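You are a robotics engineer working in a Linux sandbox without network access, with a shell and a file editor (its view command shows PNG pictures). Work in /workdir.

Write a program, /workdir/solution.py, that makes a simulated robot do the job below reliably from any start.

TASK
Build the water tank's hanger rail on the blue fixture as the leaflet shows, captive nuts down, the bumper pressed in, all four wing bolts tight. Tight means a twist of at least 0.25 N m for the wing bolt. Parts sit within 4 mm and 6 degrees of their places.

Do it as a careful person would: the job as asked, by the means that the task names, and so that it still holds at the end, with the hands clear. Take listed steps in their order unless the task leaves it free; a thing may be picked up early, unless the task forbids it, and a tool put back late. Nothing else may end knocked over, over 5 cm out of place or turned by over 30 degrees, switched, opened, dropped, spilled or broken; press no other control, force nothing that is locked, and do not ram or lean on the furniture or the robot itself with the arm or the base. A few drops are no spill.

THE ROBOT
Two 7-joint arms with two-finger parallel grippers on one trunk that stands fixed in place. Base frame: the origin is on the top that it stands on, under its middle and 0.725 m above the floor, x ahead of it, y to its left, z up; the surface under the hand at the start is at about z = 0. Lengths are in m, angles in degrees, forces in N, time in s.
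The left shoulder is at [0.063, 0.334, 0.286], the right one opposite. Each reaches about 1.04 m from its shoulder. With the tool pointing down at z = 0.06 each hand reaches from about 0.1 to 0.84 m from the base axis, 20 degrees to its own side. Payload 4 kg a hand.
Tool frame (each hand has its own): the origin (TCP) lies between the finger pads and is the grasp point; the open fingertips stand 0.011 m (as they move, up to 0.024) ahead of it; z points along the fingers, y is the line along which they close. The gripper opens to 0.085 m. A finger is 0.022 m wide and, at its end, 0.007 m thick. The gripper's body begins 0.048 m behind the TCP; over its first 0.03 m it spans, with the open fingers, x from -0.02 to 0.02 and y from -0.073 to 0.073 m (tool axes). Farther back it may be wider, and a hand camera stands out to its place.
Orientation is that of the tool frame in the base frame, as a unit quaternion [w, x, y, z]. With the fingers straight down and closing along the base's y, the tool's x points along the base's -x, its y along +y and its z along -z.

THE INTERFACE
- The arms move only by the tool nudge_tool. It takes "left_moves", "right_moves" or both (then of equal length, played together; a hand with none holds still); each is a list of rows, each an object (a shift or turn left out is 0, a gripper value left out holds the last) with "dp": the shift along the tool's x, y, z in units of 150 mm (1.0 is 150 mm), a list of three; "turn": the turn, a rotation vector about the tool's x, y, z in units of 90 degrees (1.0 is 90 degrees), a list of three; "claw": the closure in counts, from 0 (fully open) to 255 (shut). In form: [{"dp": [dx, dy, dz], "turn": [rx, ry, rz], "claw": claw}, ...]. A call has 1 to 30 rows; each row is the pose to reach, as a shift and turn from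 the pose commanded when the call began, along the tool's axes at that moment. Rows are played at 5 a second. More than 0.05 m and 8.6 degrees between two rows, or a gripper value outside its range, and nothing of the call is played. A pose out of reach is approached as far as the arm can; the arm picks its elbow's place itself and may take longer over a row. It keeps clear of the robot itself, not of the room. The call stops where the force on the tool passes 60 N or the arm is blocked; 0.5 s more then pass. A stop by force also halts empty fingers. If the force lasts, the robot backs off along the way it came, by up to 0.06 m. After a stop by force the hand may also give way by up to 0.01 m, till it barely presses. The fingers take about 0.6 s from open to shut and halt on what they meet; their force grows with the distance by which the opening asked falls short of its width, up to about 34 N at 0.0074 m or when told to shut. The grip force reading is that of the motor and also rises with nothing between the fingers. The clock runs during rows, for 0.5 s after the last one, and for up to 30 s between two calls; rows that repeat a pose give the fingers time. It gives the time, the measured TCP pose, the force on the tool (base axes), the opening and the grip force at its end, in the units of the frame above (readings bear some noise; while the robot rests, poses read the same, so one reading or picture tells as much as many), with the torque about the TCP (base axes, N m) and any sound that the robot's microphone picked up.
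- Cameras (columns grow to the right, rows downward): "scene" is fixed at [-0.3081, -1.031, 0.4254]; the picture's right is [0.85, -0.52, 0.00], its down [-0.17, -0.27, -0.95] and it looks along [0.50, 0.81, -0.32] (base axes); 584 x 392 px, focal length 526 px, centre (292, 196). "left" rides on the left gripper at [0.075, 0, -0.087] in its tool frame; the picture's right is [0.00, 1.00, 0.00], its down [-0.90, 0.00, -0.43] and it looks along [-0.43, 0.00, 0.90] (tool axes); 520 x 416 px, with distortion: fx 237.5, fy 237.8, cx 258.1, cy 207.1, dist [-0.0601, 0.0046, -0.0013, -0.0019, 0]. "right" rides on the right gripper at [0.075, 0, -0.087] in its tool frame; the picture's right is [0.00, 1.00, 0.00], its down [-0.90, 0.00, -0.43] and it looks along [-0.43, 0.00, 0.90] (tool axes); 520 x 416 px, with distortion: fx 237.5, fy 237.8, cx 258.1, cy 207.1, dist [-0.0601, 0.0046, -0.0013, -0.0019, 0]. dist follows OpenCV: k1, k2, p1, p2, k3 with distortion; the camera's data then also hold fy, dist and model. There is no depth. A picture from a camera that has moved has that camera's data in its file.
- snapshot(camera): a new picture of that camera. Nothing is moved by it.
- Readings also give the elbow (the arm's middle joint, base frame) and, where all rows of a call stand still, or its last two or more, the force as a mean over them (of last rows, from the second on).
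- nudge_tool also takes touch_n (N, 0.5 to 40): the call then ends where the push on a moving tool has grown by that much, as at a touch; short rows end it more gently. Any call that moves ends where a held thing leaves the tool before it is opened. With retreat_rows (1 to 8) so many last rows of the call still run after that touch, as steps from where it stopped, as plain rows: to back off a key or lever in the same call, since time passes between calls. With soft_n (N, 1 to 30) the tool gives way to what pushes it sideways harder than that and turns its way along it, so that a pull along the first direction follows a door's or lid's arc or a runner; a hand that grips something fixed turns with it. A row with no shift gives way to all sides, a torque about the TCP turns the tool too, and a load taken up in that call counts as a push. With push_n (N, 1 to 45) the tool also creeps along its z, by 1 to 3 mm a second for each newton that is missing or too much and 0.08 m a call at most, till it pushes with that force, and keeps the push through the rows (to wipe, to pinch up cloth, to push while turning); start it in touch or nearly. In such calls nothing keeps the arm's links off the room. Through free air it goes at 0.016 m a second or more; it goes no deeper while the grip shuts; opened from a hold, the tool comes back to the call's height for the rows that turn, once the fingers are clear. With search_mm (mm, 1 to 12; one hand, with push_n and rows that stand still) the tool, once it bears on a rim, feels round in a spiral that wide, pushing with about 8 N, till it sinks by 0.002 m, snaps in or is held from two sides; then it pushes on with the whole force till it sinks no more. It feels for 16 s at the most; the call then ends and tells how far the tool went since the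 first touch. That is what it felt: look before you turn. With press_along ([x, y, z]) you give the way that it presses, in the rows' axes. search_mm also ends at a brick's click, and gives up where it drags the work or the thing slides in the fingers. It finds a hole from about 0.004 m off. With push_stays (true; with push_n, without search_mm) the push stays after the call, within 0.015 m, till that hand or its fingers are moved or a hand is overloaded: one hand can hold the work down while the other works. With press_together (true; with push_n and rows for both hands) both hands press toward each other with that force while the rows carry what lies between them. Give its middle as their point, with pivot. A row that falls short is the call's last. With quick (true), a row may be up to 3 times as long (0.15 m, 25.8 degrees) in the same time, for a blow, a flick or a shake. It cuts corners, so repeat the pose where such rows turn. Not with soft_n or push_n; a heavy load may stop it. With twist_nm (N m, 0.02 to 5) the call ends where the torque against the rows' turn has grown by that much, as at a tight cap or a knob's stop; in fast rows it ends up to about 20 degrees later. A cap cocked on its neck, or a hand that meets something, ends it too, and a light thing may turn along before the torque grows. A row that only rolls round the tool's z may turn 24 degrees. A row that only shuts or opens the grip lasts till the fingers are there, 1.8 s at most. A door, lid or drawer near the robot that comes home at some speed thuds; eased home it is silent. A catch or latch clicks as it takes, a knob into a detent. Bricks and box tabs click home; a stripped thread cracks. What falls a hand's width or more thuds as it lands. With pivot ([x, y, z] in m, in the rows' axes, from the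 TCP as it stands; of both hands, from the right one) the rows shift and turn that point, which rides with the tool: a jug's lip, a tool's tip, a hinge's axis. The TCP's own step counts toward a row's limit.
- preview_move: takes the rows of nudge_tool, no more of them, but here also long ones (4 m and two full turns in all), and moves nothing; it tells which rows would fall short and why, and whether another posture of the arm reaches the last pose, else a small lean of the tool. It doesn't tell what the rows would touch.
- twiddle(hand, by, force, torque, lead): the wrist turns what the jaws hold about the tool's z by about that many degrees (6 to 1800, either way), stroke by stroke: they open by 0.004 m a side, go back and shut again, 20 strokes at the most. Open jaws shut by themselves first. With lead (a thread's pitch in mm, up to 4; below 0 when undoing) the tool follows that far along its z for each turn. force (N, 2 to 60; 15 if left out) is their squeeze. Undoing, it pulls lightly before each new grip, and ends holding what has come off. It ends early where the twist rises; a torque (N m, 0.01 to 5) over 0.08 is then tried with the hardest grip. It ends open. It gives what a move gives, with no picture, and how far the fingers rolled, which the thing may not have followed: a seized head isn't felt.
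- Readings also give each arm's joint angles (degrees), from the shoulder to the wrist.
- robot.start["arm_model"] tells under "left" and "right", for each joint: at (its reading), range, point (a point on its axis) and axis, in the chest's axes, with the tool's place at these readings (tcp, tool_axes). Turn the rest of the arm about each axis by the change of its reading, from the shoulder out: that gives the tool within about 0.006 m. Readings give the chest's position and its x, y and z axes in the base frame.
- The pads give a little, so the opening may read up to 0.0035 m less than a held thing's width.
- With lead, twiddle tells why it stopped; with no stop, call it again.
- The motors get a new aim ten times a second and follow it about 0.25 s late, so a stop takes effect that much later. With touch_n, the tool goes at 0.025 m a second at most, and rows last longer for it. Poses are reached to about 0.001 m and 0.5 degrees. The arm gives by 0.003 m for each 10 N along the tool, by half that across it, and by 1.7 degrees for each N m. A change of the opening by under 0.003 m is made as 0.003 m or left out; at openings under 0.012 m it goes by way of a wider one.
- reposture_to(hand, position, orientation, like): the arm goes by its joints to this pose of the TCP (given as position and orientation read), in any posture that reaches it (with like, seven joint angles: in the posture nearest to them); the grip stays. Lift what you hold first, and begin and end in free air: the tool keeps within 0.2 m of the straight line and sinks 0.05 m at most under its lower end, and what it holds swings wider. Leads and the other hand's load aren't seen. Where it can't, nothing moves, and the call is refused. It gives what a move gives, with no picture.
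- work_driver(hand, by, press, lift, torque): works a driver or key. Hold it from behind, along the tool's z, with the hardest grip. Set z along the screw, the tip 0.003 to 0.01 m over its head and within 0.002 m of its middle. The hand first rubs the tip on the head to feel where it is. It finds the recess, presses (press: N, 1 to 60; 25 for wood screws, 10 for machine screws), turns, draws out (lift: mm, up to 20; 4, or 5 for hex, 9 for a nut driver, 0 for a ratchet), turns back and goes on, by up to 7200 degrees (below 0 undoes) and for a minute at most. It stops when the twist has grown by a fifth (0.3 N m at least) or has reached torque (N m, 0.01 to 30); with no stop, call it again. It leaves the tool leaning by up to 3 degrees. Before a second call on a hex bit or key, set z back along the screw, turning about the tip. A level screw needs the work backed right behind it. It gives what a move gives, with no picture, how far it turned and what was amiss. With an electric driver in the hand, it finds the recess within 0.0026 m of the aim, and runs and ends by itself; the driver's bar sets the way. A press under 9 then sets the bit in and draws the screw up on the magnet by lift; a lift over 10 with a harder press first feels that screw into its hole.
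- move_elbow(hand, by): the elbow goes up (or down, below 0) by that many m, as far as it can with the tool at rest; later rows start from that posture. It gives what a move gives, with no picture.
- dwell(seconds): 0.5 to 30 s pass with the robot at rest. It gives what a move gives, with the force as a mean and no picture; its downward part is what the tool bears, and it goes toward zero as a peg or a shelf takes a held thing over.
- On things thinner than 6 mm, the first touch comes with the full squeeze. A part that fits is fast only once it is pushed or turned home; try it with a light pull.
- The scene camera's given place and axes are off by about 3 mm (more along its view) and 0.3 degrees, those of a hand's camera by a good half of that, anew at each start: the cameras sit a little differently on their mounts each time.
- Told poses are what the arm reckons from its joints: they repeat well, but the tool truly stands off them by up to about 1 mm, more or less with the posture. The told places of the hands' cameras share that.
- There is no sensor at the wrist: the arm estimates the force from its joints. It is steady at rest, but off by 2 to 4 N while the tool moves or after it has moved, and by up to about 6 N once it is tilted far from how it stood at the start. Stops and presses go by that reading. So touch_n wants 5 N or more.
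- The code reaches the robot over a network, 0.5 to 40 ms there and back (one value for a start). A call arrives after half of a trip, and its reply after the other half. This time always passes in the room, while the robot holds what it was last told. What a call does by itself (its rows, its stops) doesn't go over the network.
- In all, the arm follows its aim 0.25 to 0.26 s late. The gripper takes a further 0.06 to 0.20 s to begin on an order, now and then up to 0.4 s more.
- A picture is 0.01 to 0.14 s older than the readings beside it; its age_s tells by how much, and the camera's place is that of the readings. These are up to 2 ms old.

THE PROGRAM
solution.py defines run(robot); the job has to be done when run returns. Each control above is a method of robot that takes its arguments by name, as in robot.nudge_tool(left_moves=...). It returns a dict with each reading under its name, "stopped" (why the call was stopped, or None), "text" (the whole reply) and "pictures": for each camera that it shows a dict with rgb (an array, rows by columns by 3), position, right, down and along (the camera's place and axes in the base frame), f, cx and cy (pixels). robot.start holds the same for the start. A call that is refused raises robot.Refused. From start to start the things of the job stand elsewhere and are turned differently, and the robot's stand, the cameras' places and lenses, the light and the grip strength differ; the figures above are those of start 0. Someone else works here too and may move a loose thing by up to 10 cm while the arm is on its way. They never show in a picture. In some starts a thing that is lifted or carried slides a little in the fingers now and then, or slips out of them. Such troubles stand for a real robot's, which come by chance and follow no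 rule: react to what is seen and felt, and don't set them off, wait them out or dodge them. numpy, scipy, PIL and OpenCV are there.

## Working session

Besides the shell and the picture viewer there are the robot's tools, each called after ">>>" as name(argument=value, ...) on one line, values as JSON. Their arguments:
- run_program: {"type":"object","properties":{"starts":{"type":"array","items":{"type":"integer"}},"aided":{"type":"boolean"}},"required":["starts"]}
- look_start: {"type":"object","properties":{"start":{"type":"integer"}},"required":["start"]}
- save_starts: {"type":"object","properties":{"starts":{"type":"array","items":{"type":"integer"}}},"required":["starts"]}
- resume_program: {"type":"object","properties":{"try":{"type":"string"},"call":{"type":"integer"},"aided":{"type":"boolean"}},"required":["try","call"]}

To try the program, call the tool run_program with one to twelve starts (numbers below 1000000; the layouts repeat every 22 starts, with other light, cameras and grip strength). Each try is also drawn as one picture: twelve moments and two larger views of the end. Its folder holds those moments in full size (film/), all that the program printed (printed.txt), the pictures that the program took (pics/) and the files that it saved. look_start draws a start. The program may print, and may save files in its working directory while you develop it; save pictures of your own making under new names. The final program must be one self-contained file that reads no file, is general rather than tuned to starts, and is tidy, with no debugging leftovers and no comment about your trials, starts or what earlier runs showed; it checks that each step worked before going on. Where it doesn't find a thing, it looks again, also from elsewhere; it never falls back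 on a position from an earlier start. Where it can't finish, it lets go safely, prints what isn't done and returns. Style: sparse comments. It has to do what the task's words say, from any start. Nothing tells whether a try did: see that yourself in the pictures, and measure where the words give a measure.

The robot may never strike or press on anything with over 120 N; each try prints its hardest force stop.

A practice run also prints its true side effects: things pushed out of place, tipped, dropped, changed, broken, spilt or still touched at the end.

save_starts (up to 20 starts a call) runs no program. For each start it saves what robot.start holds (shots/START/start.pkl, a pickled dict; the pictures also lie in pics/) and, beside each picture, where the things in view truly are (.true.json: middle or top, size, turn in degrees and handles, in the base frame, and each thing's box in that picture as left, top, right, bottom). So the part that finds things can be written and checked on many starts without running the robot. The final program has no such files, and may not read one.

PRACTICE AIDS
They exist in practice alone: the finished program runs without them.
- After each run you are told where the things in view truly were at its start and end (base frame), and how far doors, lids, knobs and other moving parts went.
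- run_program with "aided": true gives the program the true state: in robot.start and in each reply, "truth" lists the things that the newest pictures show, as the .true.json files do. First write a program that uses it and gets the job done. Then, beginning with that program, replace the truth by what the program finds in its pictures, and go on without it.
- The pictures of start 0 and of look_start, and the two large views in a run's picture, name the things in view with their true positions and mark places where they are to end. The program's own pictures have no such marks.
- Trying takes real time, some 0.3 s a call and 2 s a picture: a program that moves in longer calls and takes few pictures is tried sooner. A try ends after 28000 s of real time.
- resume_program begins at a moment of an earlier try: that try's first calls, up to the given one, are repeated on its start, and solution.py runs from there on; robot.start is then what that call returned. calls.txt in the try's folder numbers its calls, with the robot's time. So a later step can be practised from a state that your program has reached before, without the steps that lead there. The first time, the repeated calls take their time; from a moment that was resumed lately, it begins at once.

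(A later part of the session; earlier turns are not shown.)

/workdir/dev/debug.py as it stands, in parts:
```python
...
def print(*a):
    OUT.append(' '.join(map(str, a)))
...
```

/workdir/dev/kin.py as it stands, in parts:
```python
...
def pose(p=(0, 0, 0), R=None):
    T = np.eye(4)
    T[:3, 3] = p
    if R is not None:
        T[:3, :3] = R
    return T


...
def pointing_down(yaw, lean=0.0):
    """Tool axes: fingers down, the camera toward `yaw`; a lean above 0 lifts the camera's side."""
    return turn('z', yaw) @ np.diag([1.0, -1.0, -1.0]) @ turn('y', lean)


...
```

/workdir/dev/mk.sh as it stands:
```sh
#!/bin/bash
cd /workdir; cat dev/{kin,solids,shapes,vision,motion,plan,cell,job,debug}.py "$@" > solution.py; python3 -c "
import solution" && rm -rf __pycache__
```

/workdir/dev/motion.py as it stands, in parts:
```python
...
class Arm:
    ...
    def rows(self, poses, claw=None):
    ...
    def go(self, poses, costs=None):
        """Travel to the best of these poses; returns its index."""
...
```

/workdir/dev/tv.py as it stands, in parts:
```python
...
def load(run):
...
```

```bash
cd /workdir/dev; cat vision.py motion.py
```

```text
# ---------------------------------------------------------------- pictures

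BOX_WIRE = np.array([np.roll((t, a, b), k) for t in np.linspace(-1, 1, 9)
                     for a in (-1, 1) for b in (-1, 1) for k in range(3)])


class View:
    """A hand camera's picture, with where it was taken from and what the robot hides in it."""

    def __init__(self, picture, arm):
        rgb = picture['rgb'].astype(np.float32)
        if arm.white is None:
            upper = rgb[:len(rgb) // 2].reshape(-1, 3)
            arm.white = np.median(upper[upper.mean(1) >= np.median(upper.mean(1))], 0)
        self.rgb = rgb / arm.white
        self.soft = cv2.GaussianBlur(2 * self.rgb - self.rgb.mean(2, keepdims=True), (0, 0), 0.6)
        self.field = edge_field(self.soft).astype(np.float32)
        u, _, vt = np.linalg.svd(np.array([picture[k] for k in ('right', 'down', 'along')], float).T)
        self.told = pose(picture['position'], u @ vt)
        self.arm, self.tool = arm, arm.tool
        self.focal = np.array([picture['f'], picture.get('fy', picture['f'])])
        self.centre = np.array([picture['cx'], picture['cy']])
        self.lens = picture.get('dist', np.zeros(5))
        self.clear = np.zeros(rgb.shape[:2], np.float32)
        self.clear[3:-3, 3:-3] = 1
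        self.cover(moved(self.tool, finger_boxes(arm.width), 0.001) + moved(np.eye(4), POLE, 0.004))

    @property
    def camera(self):
        return self.told @ self.arm.mount

    def pixels(self, points):
        """Where points in the camera's frame show."""
        xy = np.clip(points[..., :2] / np.maximum(points[..., 2:], 0.005), -2, 2)
        x, y = xy[..., 0], xy[..., 1]
        k1, k2, p1, p2, k3 = self.lens
        r2 = x * x + y * y
        k = 1 + r2 * (k1 + r2 * (k2 + r2 * k3))
        bent = np.stack([x * k + 2 * p1 * x * y + p2 * (r2 + 2 * x * x),
                         y * k + 2 * p2 * x * y + p1 * (r2 + 2 * y * y)], -1)
        return bent * self.focal + self.centre

    def project(self, points):
        return self.pixels(apply(inv(self.camera), points))

    def cover(self, boxes):
        for B, half in boxes:
            wire = apply(inv(self.camera) @ B, BOX_WIRE * half)
            wire = wire[wire[:, 2] > 0.01]
            if len(wire) > 2:
                cv2.fillConvexPoly(self.clear, cv2.convexHull(np.round(self.pixels(wire)).astype(np.int32)), 0)

    def without(self, boxes):
        view = copy.copy(self)
        view.clear = self.clear.copy()
        view.cover(boxes)
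        return view

    @staticmethod
    def pick(image, uv, way=cv2.INTER_LINEAR):
        grid = uv.reshape(-1, uv.shape[-2], 2).astype(np.float32)
        if not grid.size:
            return np.zeros(uv.shape[:-1] + image.shape[2:])
        parts = [cv2.remap(image, grid[k:k + 30000], None, way) for k in range(0, len(grid), 30000)]
        return np.concatenate(parts).reshape(uv.shape[:-1] + image.shape[2:])

    def outline(self, kind, C):
        """The edges of a thing at C (camera frame) that show: places, pixels and outward directions."""
        edges = placed(C, kind.edges)
        first, second = (np.einsum('na,na->n', edges[:, k], edges[:, 0]) < 0 for k in (1, 2))
        shown = np.where(edges[:, 3, 0] > 0, first, first != second) & (edges[:, 0, 2] > 0.03)
        edges, places = edges[shown], kind.edges[shown, 0]
        uv = self.pixels(edges[:, 0])
        along = self.pixels(edges[:, 0] + 0.001 * np.cross(edges[:, 1], edges[:, 2])) - uv
        out = along[:, ::-1] * (1, -1) / (np.linalg.norm(along, axis=1)[:, None] + 1e-9)
        out *= np.sign(((self.pixels(edges[:, 0] + 0.001 * edges[:, 2]) - uv) * out).sum(1))[:, None]
        free = self.pick(self.clear, uv[:, None] + out[:, None] * np.array([[-2], [0], [2]])).min(1, initial=1) > 0.99
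        return places[free], uv[free], out[free]

    def match(self, kind, C, reach):
        """For each edge that shows, the nearest strong step in the picture and how much it counts."""
        places, uv, out = self.outline(kind, C)
        offsets = np.arange(-reach - 1, reach + 1.01, 0.5)
        profile = self.pick(self.soft, uv[:, None] + out[:, None] * offsets[:, None], cv2.INTER_CUBIC)
        step = np.linalg.norm(profile[:, 2:] - profile[:, :-2], axis=2)
        peak = (step[:, 1:-1] >= step[:, :-2]) & (step[:, 1:-1] > step[:, 2:])
        best = (np.sqrt(step[:, 1:-1]) * peak * np.exp(-0.5 * (offsets[2:-2] / reach) ** 2)).argmax(1)
        rows = np.arange(len(best))
        a, b, c = (step[rows, best + k] for k in range(3))
        off = offsets[best + 2] + np.clip(0.25 * (a - c) / np.minimum(a - 2 * b + c, -1e-6), -0.5, 0.5)
        contrast = b / (profile[rows, best + 2].mean(1) + 0.15)
        return places, uv + out * off[:, None], out, peak[rows, best] * ramp(contrast, 0.04, 0.2)

    def plan(self, z, low, high, size):
        """The picture laid flat at height z: colours, where they are seen, and the grid's places."""
        x, y = np.meshgrid(np.arange(low[0], high[0], size), np.arange(low[1], high[1], size))
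        places = np.stack([x, y, np.full_like(x, z)], -1)
        uv = self.project(places)
        return self.pick(self.rgb, uv), self.pick(self.clear, uv), places


def fit_edges(kind, views, relate, count, reaches):
    """Fit `count` unknowns, each about 0 +- 1; relate(x) gives the thing in each camera's frame.

    Returns them, the share of the shown edges that were met, and how many edges show.
    """
    x = np.zeros(count + 1)
    for reach in reaches:
        found = [view.match(kind, C, reach) for view, C in zip(views, relate(x[:-1]))]
        trust = np.concatenate([f[3] for f in found])
        if len(trust) < 8:
            return x[:-1], 0.0, len(trust)

        def misses(x):
            return np.concatenate([((view.pixels(apply(C, places)) - uv) * out).sum(1) + 0.3 * x[-1]
                                   for view, C, (places, uv, out, _) in zip(views, relate(x[:-1]), found)])

        miss = misses(x)
        share = min(1.0, 150 / len(trust))
        J = np.stack([(misses(x + 0.01 * e) - miss) / 0.01 for e in np.eye(len(x))], 1)
        step = np.zeros(len(x))
        for _ in range(4):
            weight = share * trust / (1 + ((miss + J @ step) / (0.3 * reach)) ** 2)
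            step = -np.linalg.solve(J.T @ (J * weight[:, None]) + np.eye(len(x)), J.T @ (weight * miss) + x)
        x = x + step
    met = np.minimum(1, 2 * trust) * (np.abs(misses(x)) < 0.9)
    return x[:-1], float(met.mean()), len(trust)


def fit(kind, T, views, spread, reaches=(4, 3, 2, 1.5, 1.5), about=None):
    """Move a thing onto its edges; `spread` is how far it may be off (x, y, z in mm, then degrees).

    The spread counts in the thing's own frame, or in the frame `about`.
    """
    about = T if about is None else about
    scale = np.array(spread) * np.repeat([0.001, np.pi / 180], 3)
    backs, inner = [inv(view.camera) @ about for view in views], inv(about) @ T

    def relate(x):
        D = twist(x * scale) @ inner
        return [back @ D for back in backs]

    x, met, shown = fit_edges(kind, views, relate, 6, reaches)
    return about @ twist(x * scale) @ inner, met, shown


def hunt(kind, T, views, spans, about=None):
    """The pose near T whose edges agree best with the pictures, from a grid of (span, step) per axis."""
    axes = [np.arange(-(span // step), span // step + 1) * step if span else [0.0] for span, step in spans]
    grid = np.array(list(itertools.product(*axes)))
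    turns = Rotation.from_rotvec(np.radians(grid[:, 3:])).as_matrix()
    about = T if about is None else about
    inner = inv(about) @ T
    score, total = np.zeros(len(grid)), 0
    for view in views:
        C = inv(view.camera) @ about
        places, _, out = view.outline(kind, C @ inner)
        keep = slice(None, None, len(places) // 90 + 1)
        angle = 2 * np.arctan2(out[keep, 1], out[keep, 0])
        uv = view.pixels(apply(C, apply(inner, places[keep]) @ turns.transpose(0, 2, 1) + grid[:, None, :3] / 1000))
        field = view.pick(view.field, uv)
        score += ((field[..., 0] * np.cos(angle) + field[..., 1] * np.sin(angle)) * view.pick(view.clear, uv)).sum(1)
        total += len(angle)
    far = np.linalg.norm(grid / np.maximum(np.abs(grid).max(0), 1), axis=1)
    best = np.argmax(score / max(total, 1) - 0.05 * far)
    return about @ pose(grid[best, :3] / 1000, turns[best]) @ inner


@functools.lru_cache(None)
def stencils(kind, size, yaw):
    """Masks for a thing seen from above: its top face, what lies round it, and its edges' directions."""
    hx, hy, _ = kind.face
    mm = 1000 * size
    n = int((math.hypot(hx, hy or 0) + 10) / mm) + 1
    grid = np.stack(np.meshgrid(*[np.arange(-n, n + 1) * mm] * 2), -1) @ turn('z', yaw)[:2, :2]
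    x, y = grid[..., 0], grid[..., 1]
    depth = hx - np.hypot(x, y) if hy is None else np.minimum(hx - np.abs(x), hy - np.abs(y))
    for cx, cy, r in kind.holes:
        depth = np.minimum(depth, np.hypot(x - cx, y - cy) - r)
    inside = ramp(depth, 0, 2) * (1 - 0.85 * ramp(depth, 10, 14))
    around = ramp(depth, 0, -2) * ramp(depth, -10, -7)
    band = ramp(np.abs(depth), 1.3 * mm, 0.3 * mm)
    angle = 2 * np.arctan2(*np.gradient(depth))
    masks = inside / inside.sum(), around / around.sum(), band * np.cos(angle), band * np.sin(angle)
    return [(mask / (1 if k < 2 else band.sum())).astype(np.float32) for k, mask in enumerate(masks)]


def edge_field(rgb):
    """Edges as vectors of twice their direction, up to 1 long."""
    gx, gy = (cv2.Sobel(rgb, cv2.CV_32F, *d) / 8 for d in ((1, 0), (0, 1)))
    field = np.dstack([(gx * gx - gy * gy).sum(2), 2 * (gx * gy).sum(2)])
    size = np.linalg.norm(field, axis=2) + 1e-9
    return field * (ramp(np.sqrt(size) / (rgb.mean(2) + 0.15), 0.02, 0.12) / size)[..., None]


def spot(kind, view, z, low, high, count):
    """The likeliest places of a thing that lies level at height z, as (score, pose)."""
    hx, hy, top = kind.face
    size = float(np.clip(hx / 20000, 0.001, 0.003))
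    edge = math.hypot(hx, hy or 0) / 1000 + 0.012
    rgb, seen, places = view.plan(z + top / 1000, np.array(low) - edge, np.array(high) + edge, size)
    both = np.dstack([kind.colour(rgb) * seen, seen]).astype(np.float32)
    field = (edge_field(rgb) * seen[..., None]).astype(np.float32)
    best, best_yaw = np.zeros(seen.shape), np.zeros(seen.shape)
    for yaw in np.arange(0, kind.period or 1, min(6, 360 // hx)):
        inside, around, *edges = (cv2.filter2D(image, -1, mask, borderType=cv2.BORDER_CONSTANT) for image, mask in
                                  zip((both, both, field[..., 0], field[..., 1]), stencils(kind, size, yaw)))
        filled = inside[..., 0] / np.maximum(inside[..., 1], 0.75)
        spilt = around[..., 0] / np.maximum(around[..., 1], 0.1)
        score = (filled * (1 + sum(edges) / np.maximum(around[..., 1], 0.75)) - spilt) / 2
        score *= ramp(around[..., 1], 0.4, 0.7)
        best_yaw[score > best] = yaw
        best = np.maximum(best, score)
    best[((places[..., :2] < low) | (places[..., :2] > high)).any(-1)] = 0
    out = []
    while len(out) < count and best.max() > 0.2:
        at = np.unravel_index(best.argmax(), best.shape)
        out.append((float(best[at]), flat(*places[at][:2], z, best_yaw[at])))
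        local = np.abs(apply(inv(out[-1][1]), places)[..., :2]) * 1000
        best[(local < 1.5 * np.array([hx, hy or hx])).all(-1)] = 0
    return out


def calibrate(views, T):
    """Fit the fixture's place and how the cameras sit on their mounts; returns the place and the share met."""
    arms = list({view.arm.name: view.arm for view in views}.values())
    level, loose = np.array([0.005, 0.005, 0, 0, 0, 0.03]), np.repeat([0.0015, 0.002], 3)

    def unpack(x):
        return T @ twist(x[:6] * level), {arm: twist(v * loose) for arm, v in zip(arms, x[6:].reshape(-1, 6))}

    def relate(x):
        where, mounts = unpack(x)
        return [inv(view.told @ mounts[view.arm]) @ where for view in views]

    x, met, _ = fit_edges(FIXTURE, views, relate, 6 + 6 * len(arms), (6, 4, 3, 2, 1.5, 1.5))
    where, mounts = unpack(x)
    for arm in arms:
        arm.mount = mounts[arm]
    return where, met


# ---------------------------------------------------------------- arms

class Trouble(Exception):
    """A step didn't go as planned."""


class Arm:
    """One arm: its readings, its straight and planned moves, and its pictures."""

    def __init__(self, cell, name):
        self.cell, self.robot, self.name = cell, cell.robot, name
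        chest = pose(cell.reply['chest position'], np.array(cell.reply['chest axes'], float).T)
        self.chain = Chain(cell.robot.start['arm_model'][name], chest)
        self.mount = np.eye(4)
        self.white = None
        self.load = []
        self.parked = False

    @property
    def other(self):
        return next(arm for arm in self.cell.arms if arm is not self)

    @property
    def tool(self):
        w, x, y, z = self.cell.reply[self.name + '_orientation']
        return pose(self.cell.reply[self.name + '_position'], Rotation.from_quat([x, y, z, w]).as_matrix())

    @property
    def joints(self):
        return np.array(self.cell.reply[self.name + '_joint angles'], float)

    @property
    def width(self):
        return float(np.clip(self.cell.reply[self.name + '_grip_width'], 0, 0.085))

    @property
    def force(self):
        return np.array(self.cell.reply[self.name + '_ft_force'], float)

    def rows(self, poses, claw=None):
        back = inv(self.tool)
        out = []
        for T in poses:
            D = back @ T
            out.append({'dp': (D[:3, 3] / 0.15).tolist(), 'turn': (np.degrees(rotvec(D[:3, :3])) / 90).tolist()})
            if claw is not None:
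                out[-1]['claw'] = claw
        return out

    def play(self, rows, **options):
        self.parked = False
        self.cell.reply = self.robot.nudge_tool(**{self.name + '_moves': rows}, **options)
        return self.cell.reply['stopped']

    def line(self, T, step=0.03, rest=1, width=None, **options):
        """Go straight to T; returns why the move was stopped, if it was."""
        start = self.tool
        far, angle = gap(start, T)
        n = min(30 - rest, max(1, math.ceil(max(far / step, angle / 6))))
        poses = [between(start, T, k / n) for k in range(1, n + 1)] + [T] * rest
        return self.play(self.rows(poses, None if width is None else claw_for(width)), **options)

    def jaws(self, width):
        self.play([{'claw': claw_for(width)}])
        return self.width

    def clearance(self, q, things, width=None, load=None, other=True):
        """Room left around the arm, its hand and its load, for each posture."""
        tool, points, _ = self.chain.forward(q)
        centres, radii = link_balls(points, tool)
        own, links, link_radii = centres[:, :11], centres[:, 5:], radii[5:] + 0.008
        mine = hand_boxes(self.width if width is None else width) + (self.load if load is None else load)
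        frames, half = stack(mine)
        hand = tool[:, None] @ frames

        arm = self.other
        far_tool, far_points, _ = arm.chain.forward(arm.joints)
        balls, ball_radii = link_balls(far_points, far_tool)
        balls, ball_radii = (balls[0], ball_radii) if other else (balls[0, :5], ball_radii[:5])
        fixed = things + moved(np.eye(4), POLE, 0.012)
        if other:
            fixed = fixed + moved(far_tool[0], hand_boxes(arm.width) + arm.load, 0.015)
        B, b = stack(fixed)

        apart = np.linalg.norm(links[:, :, None] - balls, axis=3) - link_radii[:, None] - ball_radii
        room = np.min([ball_gaps(links, link_radii, B, b).min((1, 2)), apart.min((1, 2)) - 0.008,
                       ball_gaps(balls[None], ball_radii + 0.012, hand, half).min((1, 2)),
                       ball_gaps(own, radii[:11] + 0.012, hand, half).min((1, 2))], 0)
        rough = ball_gaps(hand[..., :3, 3], np.linalg.norm(half, axis=1), B, b)
        n, i, j = np.nonzero(rough < 0.02)
        if len(n):
            np.minimum.at(room, n, box_gaps(hand[n, i], half[i], B[j], b[j]))
        return np.minimum(room, 0.02)

    def postures(self, poses):
        """For each pose the two wrist postures, as (postures, whether each is usable)."""
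        T = np.array(list(poses) * 2)
        n = len(T) // 2
        q, reached = self.chain.solve(T, np.concatenate([self.chain.seeds(T[:n], 1), self.chain.seeds(T[:n], -1)]))
        q = wrap(q)
        usable = reached & (self.chain.slack(q) > 6) & (np.abs(q[:, 4]) < 125)
        return q.reshape(2, n, 7).swapaxes(0, 1), usable.reshape(2, n).T

    def follow(self, q, poses):
        """The postures near q at these poses, or None where a joint would come to its stop."""
        path, reached = self.chain.solve(np.array(poses), np.tile(q, (len(poses), 1)), 12)
        return path if reached.all() and self.chain.slack(path).min() > 4 else None

    def route(self, goal):
        """Postures that lead to `goal` over everything on the table."""
        things = self.cell.room() + [self.cell.slab]
        start = self.joints

        def free(a, b):
            t = np.linspace(0, 1, max(4, int(np.abs(b - a).max() / 4)))
            room = self.clearance(a + t[:, None] * (b - a), things)
            return room.min() > min(0.004, room[0] - 0.002, room[-1] - 0.002)

        def raised(q, by):
            path = self.follow(q, [shifted(self.chain.forward(q)[0][0], by * UP)])
            return q if path is None else path[0]

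        ways = [[]]
        for by in (0.04, 0.09, 0.16):
            ways += [[raised((start + goal) / 2, by)], [raised(start, by), raised(goal, by)]]
        for shoulder, elbow in ((10, 100), (0, 110), (20, 70), (-10, 110)):
            tucked = [np.array([q[0], shoulder, 0, elbow, 0, 180 - shoulder - elbow, q[6]]) for q in (start, goal)]
            ways += [[(tucked[0] + tucked[1]) / 2], tucked, [raised(start, 0.1), *tucked, raised(goal, 0.1)]]
        for way in ways:
            chain = [start, *way, goal]
            if all(free(a, b) for a, b in zip(chain, chain[1:])):
                return chain
        return None

    def travel(self, goal, T):
        """Go by the joints to the posture `goal`, in which the tool stands at T."""
        self.rise()
        chain = self.route(goal)
        if chain is None and not self.other.parked:
            self.other.park()
            chain = self.route(goal)
        if chain is None:
            raise Trouble(f'no free way for the {self.name} arm')
        self.parked = False
        legs = []
        for a, b in zip(chain, chain[1:]):
            tools = self.chain.forward(np.array([a, (a + b) / 2, b]))[0][:, :3, 3]
            n = 1 + int(np.linalg.norm(tools[1] - (tools[0] + tools[2]) / 2) > 0.13)
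            legs += [a + (b - a) * k / n for k in range(1, n + 1)]
        for k, q in enumerate(legs):
            aim = T if k == len(legs) - 1 else self.chain.forward(q)[0][0]
            x, y, z, w = Rotation.from_matrix(aim[:3, :3]).as_quat()
            try:
                self.cell.reply = self.robot.reposture_to(hand=self.name, position=aim[:3, 3].tolist(),
                                                          orientation=[w, x, y, z], like=q.tolist())
            except self.robot.Refused as why:
                raise Trouble(f'the {self.name} arm refused a move: {why}')
            if self.cell.reply['stopped']:
                raise Trouble(f'the {self.name} arm stopped on its way: {self.cell.reply["stopped"]}')

    def headroom(self, T, width=None, load=None):
        """How far the tool has to rise from T to be over everything on the table."""
        mine = hand_boxes(self.width if width is None else width) + (self.load if load is None else load)
        lowest = min(corners(B, half)[:, 2].min() for B, half in moved(T, mine))
        return max(0.0, CLUTTER + 0.012 - lowest)

    def rise(self):
        by = self.headroom(self.tool)
        if by > 0.006:
            return self.line(shifted(self.tool, by * UP), rest=0)

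    def go(self, poses, costs=None):
        """Travel to the best of these poses; returns its index."""
        q, usable = self.postures(poses)
        cost = np.abs(q - self.joints).max(2) / 60 + (0 if costs is None else np.array(costs)[:, None])
        things = self.cell.room() + [self.cell.slab]
        tries = 0
        for k in np.argsort(np.where(usable, cost, np.inf), axis=None)[:usable.sum()]:
            i, j = divmod(k, 2)
            if self.clearance(q[i, j], things, other=False)[0] < 0.004:
                continue
            if not self.other.parked and self.clearance(q[i, j], things)[0] < 0.004:
                self.other.park()
            try:
                self.travel(q[i, j], poses[i])
                return i
            except Trouble:
                tries += 1
                if tries == 4 or self.load:
                    raise
        raise Trouble(f'the {self.name} arm has no pose to go to')

    def park(self):
        if self.parked:
            return
        side = np.sign(self.chain.shoulder[1])
        angles = (70, 50, 30, 10, -10)
        poses = [pose(self.chain.shoulder + turn('z', side * a) @ (0.3, 0, 0.02), pointing_down(side * a + b))
                 for a in angles for b in (0, 90, -90)]
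        was, self.other.parked = self.other.parked, True
        try:
            self.go(poses, [(70 - a) / 5 for a in angles for _ in range(3)])
        finally:
            self.other.parked = was
        self.parked = True

    def view(self, point, height, yaws, leans=(25,)):
        """Take a picture of a point from about this far above it."""
        poses, costs = [], []
        for off, yaw, lean in itertools.product(range(-30, 31, 10), yaws, leans):
            R = pointing_down(yaw + off, lean) @ CAMERA[:3, :3]
            poses.append(pose(point - height * R[:, 2], R) @ inv(CAMERA))
            costs.append(abs(off) / 10 + abs(lean - leans[0]) / 15)
        self.go(poses, costs)
        self.cell.reply = self.robot.dwell(seconds=0.5)
        return self.look()

    def look(self):
        picture = self.robot.snapshot(camera=self.name)['pictures'][self.name]
        return View(picture, self)


def claw_for(width):
    return int(np.clip(round(255 * (1 - width / 0.0852)), 0, 255))
```

```bash
cd /workdir/dev; cat plan.py cell.py job.py debug.py
```

```text
# ---------------------------------------------------------------- planning

CLUTTER = 0.095
HOVER = 0.045
LEANS = (0, 12, -12, 22, -22, 30, -30, 37, -37, 44, -44)
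ROUND = tuple(range(0, 360, 15))


class Thing:
    def __init__(self, kind, T):
        self.kind, self.T, self.seated = kind, T, False

    @property
    def boxes(self):
        return moved(self.T, self.kind.boxes)


class Grip:
    """A way to hold a part: across `width`, between two heights of it (mm), the camera toward a heading."""

    def __init__(self, width, low, high, headings=(0, 180), cost=0.0):
        self.width, self.low, self.high = width / 1000, low / 1000, high / 1000
        self.headings, self.cost = headings, cost
        self.wide, self.loose = self.width + 0.016, max(0.014, self.width + 0.009)

    def tool(self, heading, lean):
        """The tool in the part's frame, with the pads' touch centred on the part."""
        R = pointing_down(heading, lean)
        x, z = np.meshgrid(np.linspace(-0.011, 0.011, 23), tip_ahead(self.width) - np.linspace(0, 0.037, 38))
        pad = np.c_[x.ravel(), np.zeros(x.size), z.ravel()] @ R.T
        lift = self.low - pad[:, 2].min()
        touch = pad[pad[:, 2] + lift <= self.high].mean(0)
        return pose((-touch[0], -touch[1], lift), R)


GRIPS = {PLATE: [Grip(40, -5, 5)], RAIL: [Grip(50, -12, 3)], BUMPER: [Grip(24, 1.5, 12, ROUND)],
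         PAD: [Grip(40, 1.5, 8)], BRACKET: [Grip(4, 16, 34, (90, 270)), Grip(40, 1.5, 8, cost=1.0)],
         BUSH: [Grip(24, 1.5, 9, ROUND)], BOLT: [Grip(4.4, 14, 25)]}

Plan = collections.namedtuple('Plan', 'arm grip hold start goal end cost')


def best_stance(cell, arm, tools, width, thing, near, costs=0.0):
    """Of these tool poses the best one that the arm can come down to: (cost, index, posture above it)."""
    q, usable = arm.postures(tools)
    cost = (np.abs(q - near).max(2) / 150 + ramp(arm.chain.slack(q), 30, 6) + ramp(np.abs(q[..., 4]), 70, 125)
            + np.reshape(costs, (-1, 1)))
    things = cell.obstacles(thing)
    for k in np.argsort(np.where(usable, cost, np.inf), axis=None)[:usable.sum()]:
        i, j = divmod(k, 2)
        if arm.clearance(q[i, j], things, width, [], False)[0] < 0:
            continue
        path = arm.follow(q[i, j], [shifted(tools[i], z * UP) for z in (0.015, 0.04, 0.08, 0.12)])
        if path is not None and arm.clearance(path, things, width, [], False).min() >= 0:
            return cost[i, j], i, path[-1]
    return None


def plan_move(cell, thing, goal, arms=None, source=None):
    """The easiest way to take a thing from `source` and set it down at `goal`, or None."""
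    source = thing.T if source is None else source
    yaws = (0, 180) if thing.kind.period and thing.kind is not BOLT else ROUND
    best = None
    for lean, grip, arm in itertools.product(LEANS, GRIPS[thing.kind], arms or cell.arms):
        cost = grip.cost + (abs(lean) / 20) ** 2
        if best and cost > best.cost:
            continue
        holds = [grip.tool(heading, lean) for heading in grip.headings]
        pick = best_stance(cell, arm, [source @ G for G in holds], grip.wide, thing, arm.joints)
        if not pick:
            continue
        hold = holds[pick[1]]
        goals = [goal @ flat(0, 0, 0, yaw) for yaw in yaws]
        put = best_stance(cell, arm, [S @ hold for S in goals], grip.loose, thing, pick[2])
        if put and (not best or cost + pick[0] + put[0] < best.cost):
            best = Plan(arm, grip, hold, pick[2], goals[put[1]], put[2], cost + pick[0] + put[0])
    return best


# ---------------------------------------------------------------- the work place

TABLE = box((-300, 900), (-1200, 1200), (-100, 0))
WANTED = {RACK: 1, BOARD: 1, RAIL: 1, PAD: 2, BRACKET: 2, BUMPER: 1}
LEVEL = (4, 4, 0, 0, 0, 4)


class Cell:
    """The robot, and what is known of the things on the table."""

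    def __init__(self, robot):
        self.robot, self.reply = robot, robot.start
        self.arms = [Arm(self, name) for name in HANDS]
        self.slab = box((-300, 900), (-1200, 1200), (-100, 1000 * CLUTTER))
        self.things = []
        self.fixture = None

    def of(self, kind):
        return [thing for thing in self.things if thing.kind is kind]

    def room(self):
        """The walls, the leaflet and the cartons; what hasn't been seen yet gets a wide berth."""
        front = box((700, 900), (-1200, 1200), (0, 1500))
        if self.fixture is None:
            return [front]
        y = 1000 * self.fixture.T[1, 3]
        out = [front, box((-500, 900), (y + 625, y + 800), (0, 1500)), box((-500, 900), (y - 900, y - 780), (0, 1500))]
        out += [b for kind in (LEAFLET, *CARTONS) for thing in self.of(kind) for b in thing.boxes]
        if not self.of(LEAFLET):
            out += moved(flat(0.415, y / 1000, 0, -90) @ EASEL, [box((-290, 290), (0, 320), (-100, 0))])
        return out

    def obstacles(self, but=None):
        return self.room() + [TABLE] + [b for thing in self.things if thing is not but
                                        and thing.kind not in (LEAFLET, *CARTONS) for b in thing.boxes]

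    def nearest_arm(self, point):
        return min(self.arms, key=lambda arm: np.linalg.norm(arm.chain.shoulder[:2] - point[:2]))

    def area(self):
        y = self.fixture.T[1, 3]
        return np.array([-0.02, y - 0.58]), np.array([0.48, y + 0.58])

    def find(self, kind, views, count, low, high, z=None):
        """Add up to `count` things of a kind that lie level in these pictures and aren't known yet."""
        found = []
        for view in views:
            for score, T in spot(kind, view, kind.rest if z is None else z, low, high, count + 2):
                T, met, shown = fit(kind, T, [view], LEVEL if kind.period else LEVEL[:5] + (0,))
                if score > 0.42 and met > kind.least:
                    found.append((score + met - np.linalg.norm(T[:3, 3] - view.camera[:3, 3]), T))
        new = []
        for _, T in sorted(found, key=lambda f: -f[0]):
            rivals = [t for t in self.things if t.kind is kind or {t.kind, kind} <= {*WANTED, FIXTURE}]
            if len(new) < count and not any(overlap(Thing(kind, T), other) for other in rivals):
                new.append(Thing(kind, T))
                self.things.append(new[-1])
        return new

    def find_fixture(self, views):
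        stations = [(x, y) for x in (0.25, 0.4) for y in (0.1, -0.1, 0.35, -0.35)]
        fresh = views
        while not self.find(FIXTURE, fresh, 1, (0.05, -0.5), (0.45, 0.5)):
            if not stations:
                raise Trouble('the fixture was not found')
            point = np.array([*stations.pop(0), 0])
            fresh = [self.nearest_arm(point).view(point, 0.42, (180, 90, -90))]
        self.fixture = self.of(FIXTURE)[0]
        T = self.fixture.T
        self.fixture.T = flat(*T[:3, 3], wrap(yaw_of(T) - 90, 180) + 90)

    def calibrate(self, arm):
        """Look at the fixture from all sides, which tells how the camera sits on its mount."""
        T, views = self.fixture.T, []
        away = T[:3, 3] - arm.chain.shoulder * (1, 1, 0)
        point = T[:3, 3] + 0.03 * UP + T[:3, 0] * np.sign(away @ T[:3, 0]) * (0.05 if np.linalg.norm(away) < 0.3 else 0)
        for yaw in (180, 90, 0, -90):
            try:
                views.append(arm.view(point, 0.25, (yaw,), (25, 10, 40)))
            except Trouble:
                continue
        if len(views) < 3:
            raise Trouble(f'the {arm.name} camera could not be checked against the fixture')
        T, met = calibrate(views, T)
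        if met < 0.6:
            raise Trouble('the fixture does not look as expected')
        return T, views

    def find_scenery(self, views):
        y = self.fixture.T[1, 3]
        for kind, view, side in zip(CARTONS, views, (-1, 1)):
            for score, T in spot(kind, view, 0, (0.45, y + 0.42 * side - 0.12), (0.66, y + 0.42 * side + 0.12), 1):
                self.things.append(Thing(kind, fit(kind, T, [view], LEVEL, (8, 6, 4, 2))[0]))
        T = hunt(LEAFLET, flat(0.455, y, 0, -90), views, [(99, 3), (48, 3), (0, 0), (0, 0), (0, 0), (6, 1)])
        T, met, _ = fit(LEAFLET, T, views, LEVEL)
        if met > 0.45:
            self.things.append(Thing(LEAFLET, T))

    def survey(self):
        left, right = self.arms
        views = [arm.view(np.array([0.33, side * 0.2, 0]), 0.45, (180,)) for arm, side in ((left, 1), (right, -1))]
        self.find_fixture(views)
        y = self.fixture.T[1, 3]
        ahead = [arm.view(np.array([0.42, y + side * 0.3, 0]), 0.42, (0,)) for arm, side in ((right, -1), (left, 1))]
        places = []
        for arm in sorted(self.arms, key=lambda arm: abs(arm.chain.shoulder[1] - y)):
            arm.other.park()
            places.append(self.calibrate(arm)[0])
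        self.fixture.T = between(*places, 0.5)
        self.find_scenery(ahead)
        views += ahead
        stations = [np.array([x, y + dy, 0]) for x in (0.17, 0.35) for dy in (0.35, -0.35, 0.15, -0.15)]
        while True:
            for kind, count in WANTED.items():
                if len(self.of(kind)) < count:
                    self.find(kind, views, count - len(self.of(kind)), *self.area())
            missing = [kind.name for kind, count in WANTED.items() if len(self.of(kind)) < count]
            if not missing:
                break
            if not stations:
                raise Trouble('not found: ' + ', '.join(missing))
            views = [self.any_view(stations.pop(0), 0.33)]
        self.things.append(Thing(BLOCK, shifted(self.of(BUMPER)[0].T, -BUMPER.rest * UP)))
        self.fill(RACK)
        self.fill(BOARD)

    def any_view(self, point, height, yaws=(0, 90, 180, 270)):
        arm = self.nearest_arm(point)
        try:
            return arm.view(point, height, yaws, (25, 10, 40))
        except Trouble:
            return arm.other.view(point, height, yaws, (25, 10, 40))

    def fill(self, kind):
        """Look closely at the rack or the board and add the parts that it holds."""
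        holder = self.of(kind)[0]
        view = self.any_view(holder.T[:3, 3] + np.array([0, 0, 0.03]), 0.3)
        holder.T = fit(kind, holder.T, [view], LEVEL, (6, 4, 3, 2, 1.5))[0]
        if kind is RACK:
            slots = [(PLATE, x, y) for x in (-45, 45) for y in (-40, 40)]
        else:
            def ivory(side):
                ring = [apply(holder.T, np.c_[circle(9, 8, x, 31 * side), np.full(8, 39)] / 1000) for x in SLOTS]
                uv = view.project(np.array(ring))
                return (BUSH.colour(view.pick(view.rgb, uv)) * view.pick(view.clear, uv)).sum()

            side = max((-1, 1), key=ivory)
            slots = [(part, x, y * side) for part, y in ((BUSH, 31), (BOLT, -31)) for x in SLOTS]
        for part, x, y in slots:
            self.things.append(Thing(part, holder.T @ pose((x / 1000, y / 1000, part.rest))))


def overlap(one, other):
    pairs = list(itertools.product(one.boxes, other.boxes))
    return box_gaps(*stack([a for a, _ in pairs]), *stack([b for _, b in pairs])).min() < -0.003


# ---------------------------------------------------------------- handling

# Leaflet steps: the kind, its places along the fixture, the height of its seat, and how far
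# above the seat it first meets something (mm).
STEPS = [(PLATE, NESTS, 36, 30), (RAIL, (0,), 41, 25), (BUMPER, (0,), 44, 6), (PAD, (-90, 90), 44, 22),
         (BRACKET, (-90, 90), 52, 14), (BUSH, NESTS, 56, 11), (BOLT, NESTS, 71, 30)]


def refit(cell, thing, view, spread=LEVEL):
    spread = spread if thing.kind.period else spread[:5] + (0,)
    return fit(thing.kind, thing.T, [view], spread, (6, 4, 3, 2, 1.5, 1.5))


def take(cell, thing, plan):
    arm, grip = plan.arm, plan.grip
    arm.other.park()
    arm.jaws(grip.wide)
    arm.travel(plan.start, arm.chain.forward(plan.start)[0][0])
    arm.line(shifted(thing.T @ plan.hold, HOVER * UP))
    T, met, _ = refit(cell, thing, arm.look())
    note('refit', thing, T, met)
    if thing.kind is not BOLT:
        thing.T = T
    aim = thing.T @ plan.hold
    arm.line(shifted(aim, 0.022 * UP), rest=0)
    if arm.line(aim, step=0.004, touch_n=10):
        note('touched on the way down')
    T, met, _ = refit(cell, thing, arm.look(), (1.5, 1.5, 0, 0, 0, 1.5))
    note('refit', thing, T, met)
    arm.jaws(0)
    carried = inv(plan.hold)
    carried[[0, 2], 3] = (inv(arm.tool) @ thing.T)[[0, 2], 3]
    arm.load = moved(carried, thing.kind.boxes, 0.003)
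    arm.line(shifted(arm.tool, HOVER * UP), step=0.015)
    in_hand(arm, thing, carried, arm.look())
    return carried


def in_hand(arm, thing, carried, view):
    T, met, shown = fit(thing.kind, view.tool @ carried, [view], (2, 0.5, 2, 0, 3, 0), (6, 4, 3, 2, 1.5, 1.5),
                        view.tool @ pose(carried[:3, 3]))
    note('held', thing, T, met, view.tool @ carried)
    return inv(view.tool) @ T


def put(cell, thing, plan, carried, entry):
    arm = plan.arm
    arm.travel(plan.end, arm.chain.forward(plan.end)[0][0])
    aim = plan.goal @ inv(carried)
    arm.line(shifted(aim, max(HOVER, entry + 0.02) * UP))
    view = arm.look()
    in_hand(arm, thing, carried, view)
    covered = moved(view.tool, arm.load) + [b for t in cell.things if t.seated for b in t.boxes]
    T, met, _ = refit(cell, cell.fixture, view.without(covered), (1, 1, 0, 0, 0, 0.2))
    note('refit', cell.fixture, T, met)
    arm.line(shifted(aim, (entry + 0.003) * UP))
    arm.line(shifted(aim, -0.004 * UP), step=0.002, touch_n=8)
    short = arm.tool[2, 3] - aim[2, 3]
    note('short', short)
    if short > 0.0025 or thing.kind is BUMPER:
        down = (arm.tool[:3, :3].T @ -UP).tolist()
        arm.play([{}] * 3, push_n=30 if thing.kind is BUMPER else 12, search_mm=4, press_along=down)
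        note('short', arm.tool[2, 3] - aim[2, 3])
    arm.jaws(plan.grip.loose)
    arm.load = []
    thing.T, thing.seated = plan.goal, True
    arm.line(shifted(arm.tool, HOVER * UP), step=0.015)
    T, met, _ = refit(cell, thing, arm.look(), (2, 2, 2, 2, 2, 2))
    note('refit', thing, T, met)


def build(cell):
    for kind, places, height, entry in STEPS:
        goals = [cell.fixture.T @ pose((x / 1000, 0, height / 1000)) for x in places]
        while goals:
            checkpoint(cell)
            goals = [g for g in goals if not any(t.seated and gap(t.T, g)[0] < 0.01 for t in cell.of(kind))]
            loose = [t for t in cell.of(kind) if not t.seated]
            plans = [(plan_move(cell, t, goal), t) for goal in goals for t in loose]
            plans = [p for p in plans if p[0]]
            if not plans:
                if goals:
                    note('NO PLAN', kind.name)
                break
            plan, thing = min(plans, key=lambda p: p[0].cost)
            note('plan', thing, plan)
            put(cell, thing, plan, take(cell, thing, plan), entry / 1000)


def run(robot):
    cell = Cell(robot)
    cell.survey()
    build(cell)


# ---- development only
import pickle, os, time, traceback
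LOG = []
OUT = []
_print = print
def print(*a):
    OUT.append(' '.join(map(str, a)))
STATE = {'calls': 0, 'reply': None}
def fmt(T): return '(%.1f %.1f %.1f|%.1f t%.1f)' % (*(T[:3, 3] * 1000), yaw_of(T), tilt_of(T))
def diff(A, B):
    return 'd(%.1f %.1f %.1f|%.1f %.1f %.1f)' % (*((B - A)[:3, 3] * 1000), *np.degrees(rotvec(B[:3, :3] @ A[:3, :3].T)))
def truth_near(kind, T):
    c = [t for t in (STATE.get('truth') or []) if kind.name in t['name']]
    if not c: return ''
    mid = np.array([corners(B, h) for B, h in kind.boxes]).reshape(-1, 3)
    mid = apply(T, (mid.min(0) + mid.max(0)) / 2)
    t = min(c, key=lambda t: np.linalg.norm(np.array(t['centre']) - mid))
    return 'truth-est[%.1f %.1f %.1f y%.0f]' % (*((np.array(t['centre']) - mid) * 1000), wrap(t['yaw'] - yaw_of(T), 180))
def note(what, *a):
    if what == 'refit':
        s = '%s %s %s met %.2f %s' % (a[0].kind.name, fmt(a[1]), diff(a[0].T, a[1]), a[2], truth_near(a[0].kind, a[1]))
        LOG[-1]['fits'].append((a[0].kind.name, a[1]))
    elif what == 'held':
        s = '%s %s met %.2f %s' % (a[0].kind.name, diff(a[3], a[1]), a[2], truth_near(a[0].kind, a[3]))
        LOG[-1]['fits'].append((a[0].kind.name, a[1]))
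    elif what == 'plan':
        p = a[1]
        s = '%s %s lean %.0f grip %.0f from %s to %s cost %.1f' % (a[0].kind.name, p.arm.name, math.degrees(math.asin(np.clip(p.hold[2, 0], -1, 1))), p.grip.width * 1000, fmt(a[0].T), fmt(p.goal), p.cost)
    else:
        s = ' '.join(fmt(x) if isinstance(x, np.ndarray) and x.shape == (4, 4) else '%.4f' % x if isinstance(x, float) else str(x) for x in a)
    print('* [c%d p%d] %s %s' % (STATE['calls'], len(LOG) - 1, what, s))
class Spy:
    def __init__(s, robot): s.r = robot; s.start = robot.start; s.Refused = robot.Refused
    def __getattr__(s, name):
        f = getattr(s.r, name)
        def call(**k):
            STATE['calls'] += 1
            try: r = f(**k)
            except s.Refused as e:
                print('  c%d %s REFUSED %s' % (STATE['calls'], name, e)); raise
            if r.get('truth'): STATE['truth'] = r['truth']
            if name in ('snapshot', 'preview_move'): return r
            h = k.get('hand') or ('left' if 'left_moves' in k else 'right' if 'right_moves' in k else None)
            if h:
                opts = {a: (np.round(b, 2).tolist() if not isinstance(b, (str, bool)) else b) for a, b in k.items() if a not in ('left_moves', 'right_moves', 'hand', 'position', 'orientation', 'like', 'press_along')}
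                extra = [l for l in r['text'].split('\n') if l.strip() and not l.startswith(('left_', 'right_', 'clock', 'chest', 'left joints', 'right joints'))]
                print('  c%d t%.0f %s %s %s p%s f%s m%s w%.1f g%.0f %s %s' % (STATE['calls'], r['clock'], name[:5], h[0], opts or '', np.round(np.array(r[h + '_position']) * 1000, 1).tolist(), np.round(r[h + '_ft_force'], 0).tolist(), np.round(r[h + '_torque'], 2).tolist(), r[h + '_grip_width'] * 1000, r[h + '_grasp_force'], 'STOP ' + r['stopped'] if r['stopped'] else '', '|'.join(extra)[:400]))
            return r
        return call
def _look(self):
    r = self.robot.snapshot(camera=self.name)
    picture = r['pictures'][self.name]
    view = View(picture, self)
    LOG.append(dict(cam=self.name, picture=picture, tool=self.tool, width=self.width, q=self.joints, mount=self.mount, white=self.white, load=self.load, truth=r.get('truth'), fits=[], call=STATE['calls']))
    return view
Arm.look = _look
KINDS = [FIXTURE, RACK, BOARD, BLOCK, *CARTONS, LEAFLET, PLATE, RAIL, BUMPER, PAD, BRACKET, BUSH, BOLT]
POINTS = {}
def checkpoint(cell):
    POINTS[STATE['calls']] = dict(things=[(KINDS.index(t.kind), {k: v for k, v in vars(t).items() if k != 'kind'}) for t in cell.things],
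        arms=[dict(mount=a.mount, white=a.white, parked=a.parked) for a in cell.arms], model=cell.robot.start['arm_model'], reply={k: v for k, v in cell.reply.items() if k != 'pictures'})
    POINTS[STATE['calls']] = copy.deepcopy(POINTS[STATE['calls']])
    print('* checkpoint', STATE['calls'])
def restore(robot, folder, call):
    P = pickle.load(open('/workdir/runs/%s/points.pkl' % folder, 'rb'))[call]
    robot.start = {**P['reply'], **robot.start, 'arm_model': P['model']}
    STATE['calls'] = call
    cell = Cell(robot)
    for k, d in P['things']:
        t = Thing(KINDS[k], d['T']); vars(t).update(d); cell.things.append(t)
    cell.fixture = cell.of(FIXTURE)[0]
    for a, d in zip(cell.arms, P['arms']): vars(a).update(d)
    return cell
_run = run
RESUME = None
def resumed(cell): build(cell)
def run(robot):
    robot = Spy(robot)
    try:
        if RESUME: resumed(restore(robot, *RESUME))
        else: _run(robot)
    except Exception:
        print(traceback.format_exc()); _print(OUT[-1][-160:])
    finally:
        open('out.txt', 'w').write('\n'.join(OUT) + '\n')
        pickle.dump(LOG, open('log.pkl', 'wb')); pickle.dump(POINTS, open('points.pkl', 'wb'))
```

>>> resume_program(try="012_start21", call=429, aided=true)

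```text
start 21: the program ran to its end; ended at 887 s after 9 calls; force stops 0; side effects: th bolt1 is still touched; picture: runs/014_start21/film.png
truly, at the start (base frame, m): welded anchor plate middle [0.071, 0.577, 0.021], turned -83.0 degrees; welded anchor plate middle [0.082, 0.488, 0.021], turned -83.0 degrees; welded anchor plate middle [0.15, 0.587, 0.021], turned -83.0 degrees; welded anchor plate middle [0.161, 0.498, 0.021], turned -83.0 degrees; channel rail middle [0.352, 0.249, 0.009], turned -97.0 degrees; rubber pad middle [0.294, 0.549, 0.004], turned -73.0 degrees; strap bracket middle [0.316, -0.097, 0.017], turned -85.0 degrees; rubber pad middle [0.4, 0.52, 0.004], turned -103.0 degrees; strap bracket middle [0.391, -0.09, 0.017], turned -79.0 degrees; flanged bush middle [0.135, -0.076, 0.03], turned -88.0 degrees; flanged bush middle [0.137, -0.129, 0.03], turned -88.0 degrees; flanged bush middle [0.139, -0.183, 0.03], turned -88.0 degrees; flanged bush middle [0.141, -0.237, 0.03], turned -88.0 degrees; wing bolt middle [0.197, -0.073, 0.036], turned -88.0 degrees; wing bolt middle [0.199, -0.127, 0.036], turned -88.0 degrees; wing bolt middle [0.201, -0.181, 0.036], turned -88.0 degrees
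truly, at the end (base frame, m): welded anchor plate middle [0.21, 0.17, 0.037], turned 90.0 degrees; welded anchor plate middle [0.21, 0.08, 0.037], turned 89.0 degrees; welded anchor plate middle [0.21, 0.26, 0.037], turned 90.0 degrees; channel rail middle [0.21, 0.215, 0.04], turned -90.0 degrees; rubber pad middle [0.21, 0.305, 0.053], turned -87.0 degrees; strap bracket middle [0.21, 0.125, 0.074], turned -90.0 degrees; rubber pad middle [0.21, 0.125, 0.053], turned 90.0 degrees; strap bracket middle [0.21, 0.305, 0.074], turned -87.0 degrees; flanged bush middle [0.211, 0.08, 0.061], turned -161.0 degrees; flanged bush middle [0.21, 0.17, 0.061], turned -142.0 degrees; flanged bush middle [0.213, 0.26, 0.061], turned -121.0 degrees; flanged bush middle [0.209, 0.35, 0.061], turned -109.0 degrees; wing bolt middle [0.21, 0.08, 0.073], turned -45.0 degrees; wing bolt middle [0.21, 0.17, 0.073], turned -138.0 degrees; wing bolt middle [0.209, 0.35, 0.073], turned 150.0 degrees; rubber bumper middle [0.21, 0.215, 0.054], turned -74.0 degrees
```

```bash
cd /workdir; cat runs/014_start21/out.txt
```

```text
  c430 t875 nudge r  p[214.9, 347.2, 166.1] f[0.0, 1.0, -2.0] m[0.06, 0.16, 0.06] w49.9 g0  
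  c431 t878 repos r  p[210.6, 170.9, 167.1] f[2.0, 1.0, -1.0] m[0.06, 0.44, -0.02] w49.9 g0  
joints [  73.1   35.9    0.    82.6    0.    61.5 -118.3]
  c433 t879 nudge r  p[210.8, 170.9, 166.9] f[2.0, 1.0, -1.0] m[0.07, 0.47, 0.02] w20.0 g0  
  c434 t882 nudge r {'touch_n': 10} p[210.6, 170.7, 115.9] f[0.0, 1.0, 1.0] m[0.04, 0.16, 0.1] w20.0 g0  
  c436 t883 nudge r  p[210.2, 170.2, 117.0] f[-2.0, -1.0, 1.0] m[-0.02, 0.12, 0.09] w4.5 g34  
  c437 t887 nudge r {'twist_nm': 0.3, 'push_n': 4} p[210.5, 170.2, 116.5] f[-1.0, -0.0, 0.0] m[0.19, -0.09, -0.01] w4.5 g34 STOP stopped in row 5 (right hand): the arm was blocked (arm near the robot's body); the commanded pose is now the measured one right hand out of reach, approached as far as the arm can: row 5 (row 5: the arm would meet the robot's body; short by 0.0 m and 18.0 degrees)|stops so far: 1|stopped in row 5 (right hand): the arm was blocked (arm near the robot's body); the commanded pose is now the measured one
* stroke 0 stopped in row 5 (right hand): the arm was blocked (arm near the robot's body); the commanded pose is now the measured one (210.5 170.2 116.5|-137.7 t179.6) [([0.21, 0.17, 0.073], -138.0)]
```

View /workdir/runs/014_start21/film.png

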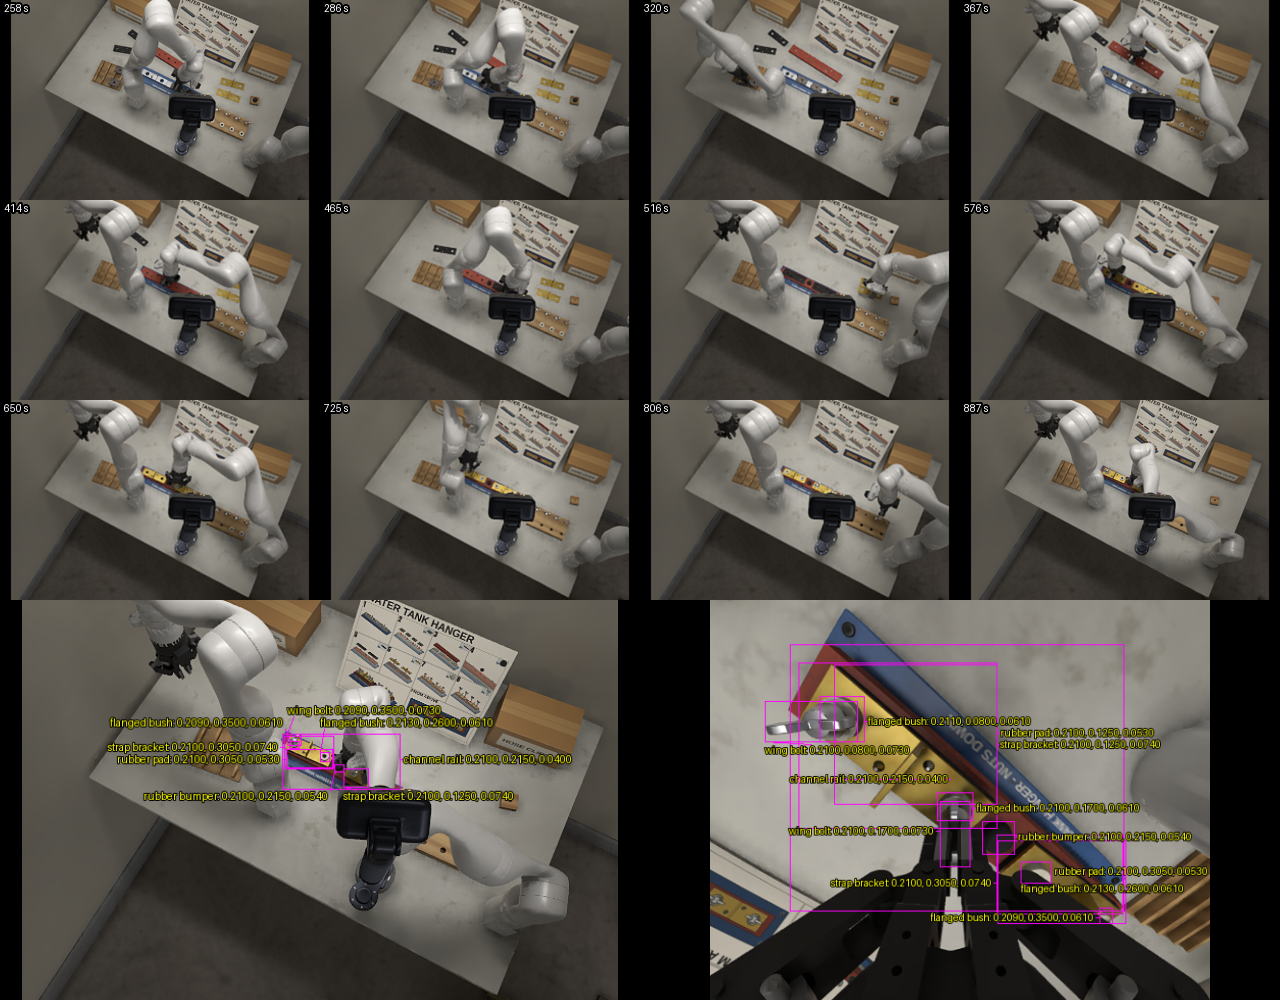

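```bash
cd /workdir; grep -n "robot's body\|short by" runs/012_start2*/out.txt | cut -c1-260 | head; python3 - <<'E'
import pickle,numpy as np
P=pickle.load(open('runs/012_start21/points.pkl','rb'))[429]
print({k:v for k,v in P['reply'].items() if k not in('truth','text')})
E
```

```text
{'stopped': None, 'clock': 848.1, 'left_position': [0.1628, 0.6115, 0.3061], 'left_orientation': [0.0, 0.819, 0.573, -0.001], 'left_ft_force': [1.2, -0.8, 0.3], 'left_torque': [0.22, 0.27, 0.1], 'left_grip_width': 0.0141, 'left_grasp_force': 0.0, 'left_joint angles': [-45.6, -0.8, 24.4, 107.6, 0.4, 73.2, -0.1], 'left_elbow': [0.053, 0.3319, 0.7069], 'right_position': [0.2143, 0.3464, 0.1521], 'right_orientation': [-0.049, 0.949, -0.252, -0.184], 'right_ft_force': [-0.4, -0.8, -3.5], 'right_torque': [0.31, 0.16, -0.11], 'right_grip_width': 0.0141, 'right_grasp_force': 0.0, 'right_joint angles': [67.5, 59.1, -0.2, 42.4, -22.2, 76.5, -92.5], 'right_elbow': [0.2032, 0.0021, 0.502], "right joints allow a turn about the tool's z of": [90.0, -290.0], 'chest position': [-0.0001, -0.0001, 0.2859], 'chest axes': [[1.0, 0.0, 0.0], [0.0, 1.0, 0.0], [0.0, 0.0, 1.0]]}
```

```bash
cd /workdir; cat > /tmp/x.py <<'E'
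RESUME = ('012_start21', 429)
import re
def resumed(cell):
    L, R = cell.arms
    R.go([pose((0.3, 0.0, 0.2), pointing_down(-90))])
    print('joints', R.joints)
    first = True
    for z in (0.05, 0.116, 0.2, 0.3):
      for y in (-0.1, 0.0, 0.08, 0.17, 0.26):
        out = []
        for yaw in (0, -90, -135, -180, -225):
            poses = [pose((0.3, y * k / 2, 0.2), pointing_down(-90 + (yaw + 90) * k / 2)) for k in (1, 2)]
            xs = 0.33 - 0.01 * np.arange(27)
            poses += [pose((x, y, z), pointing_down(yaw)) for x in xs]
            r = cell.robot.preview_move(right_moves=R.rows(poses))
            if first: print(r); first = False
            m = re.search(r'row (\d+): ([^;)]*)', r['text'])
            out.append('%d: %s' % (yaw, '-' if not m else '%.2f %s' % (xs[max(0, int(m[1]) - 3)], m[2][-18:])))
        print('* z', z, 'y', y, out)
E
dev/mk.sh /tmp/x.py
```

```text
(no output)
```

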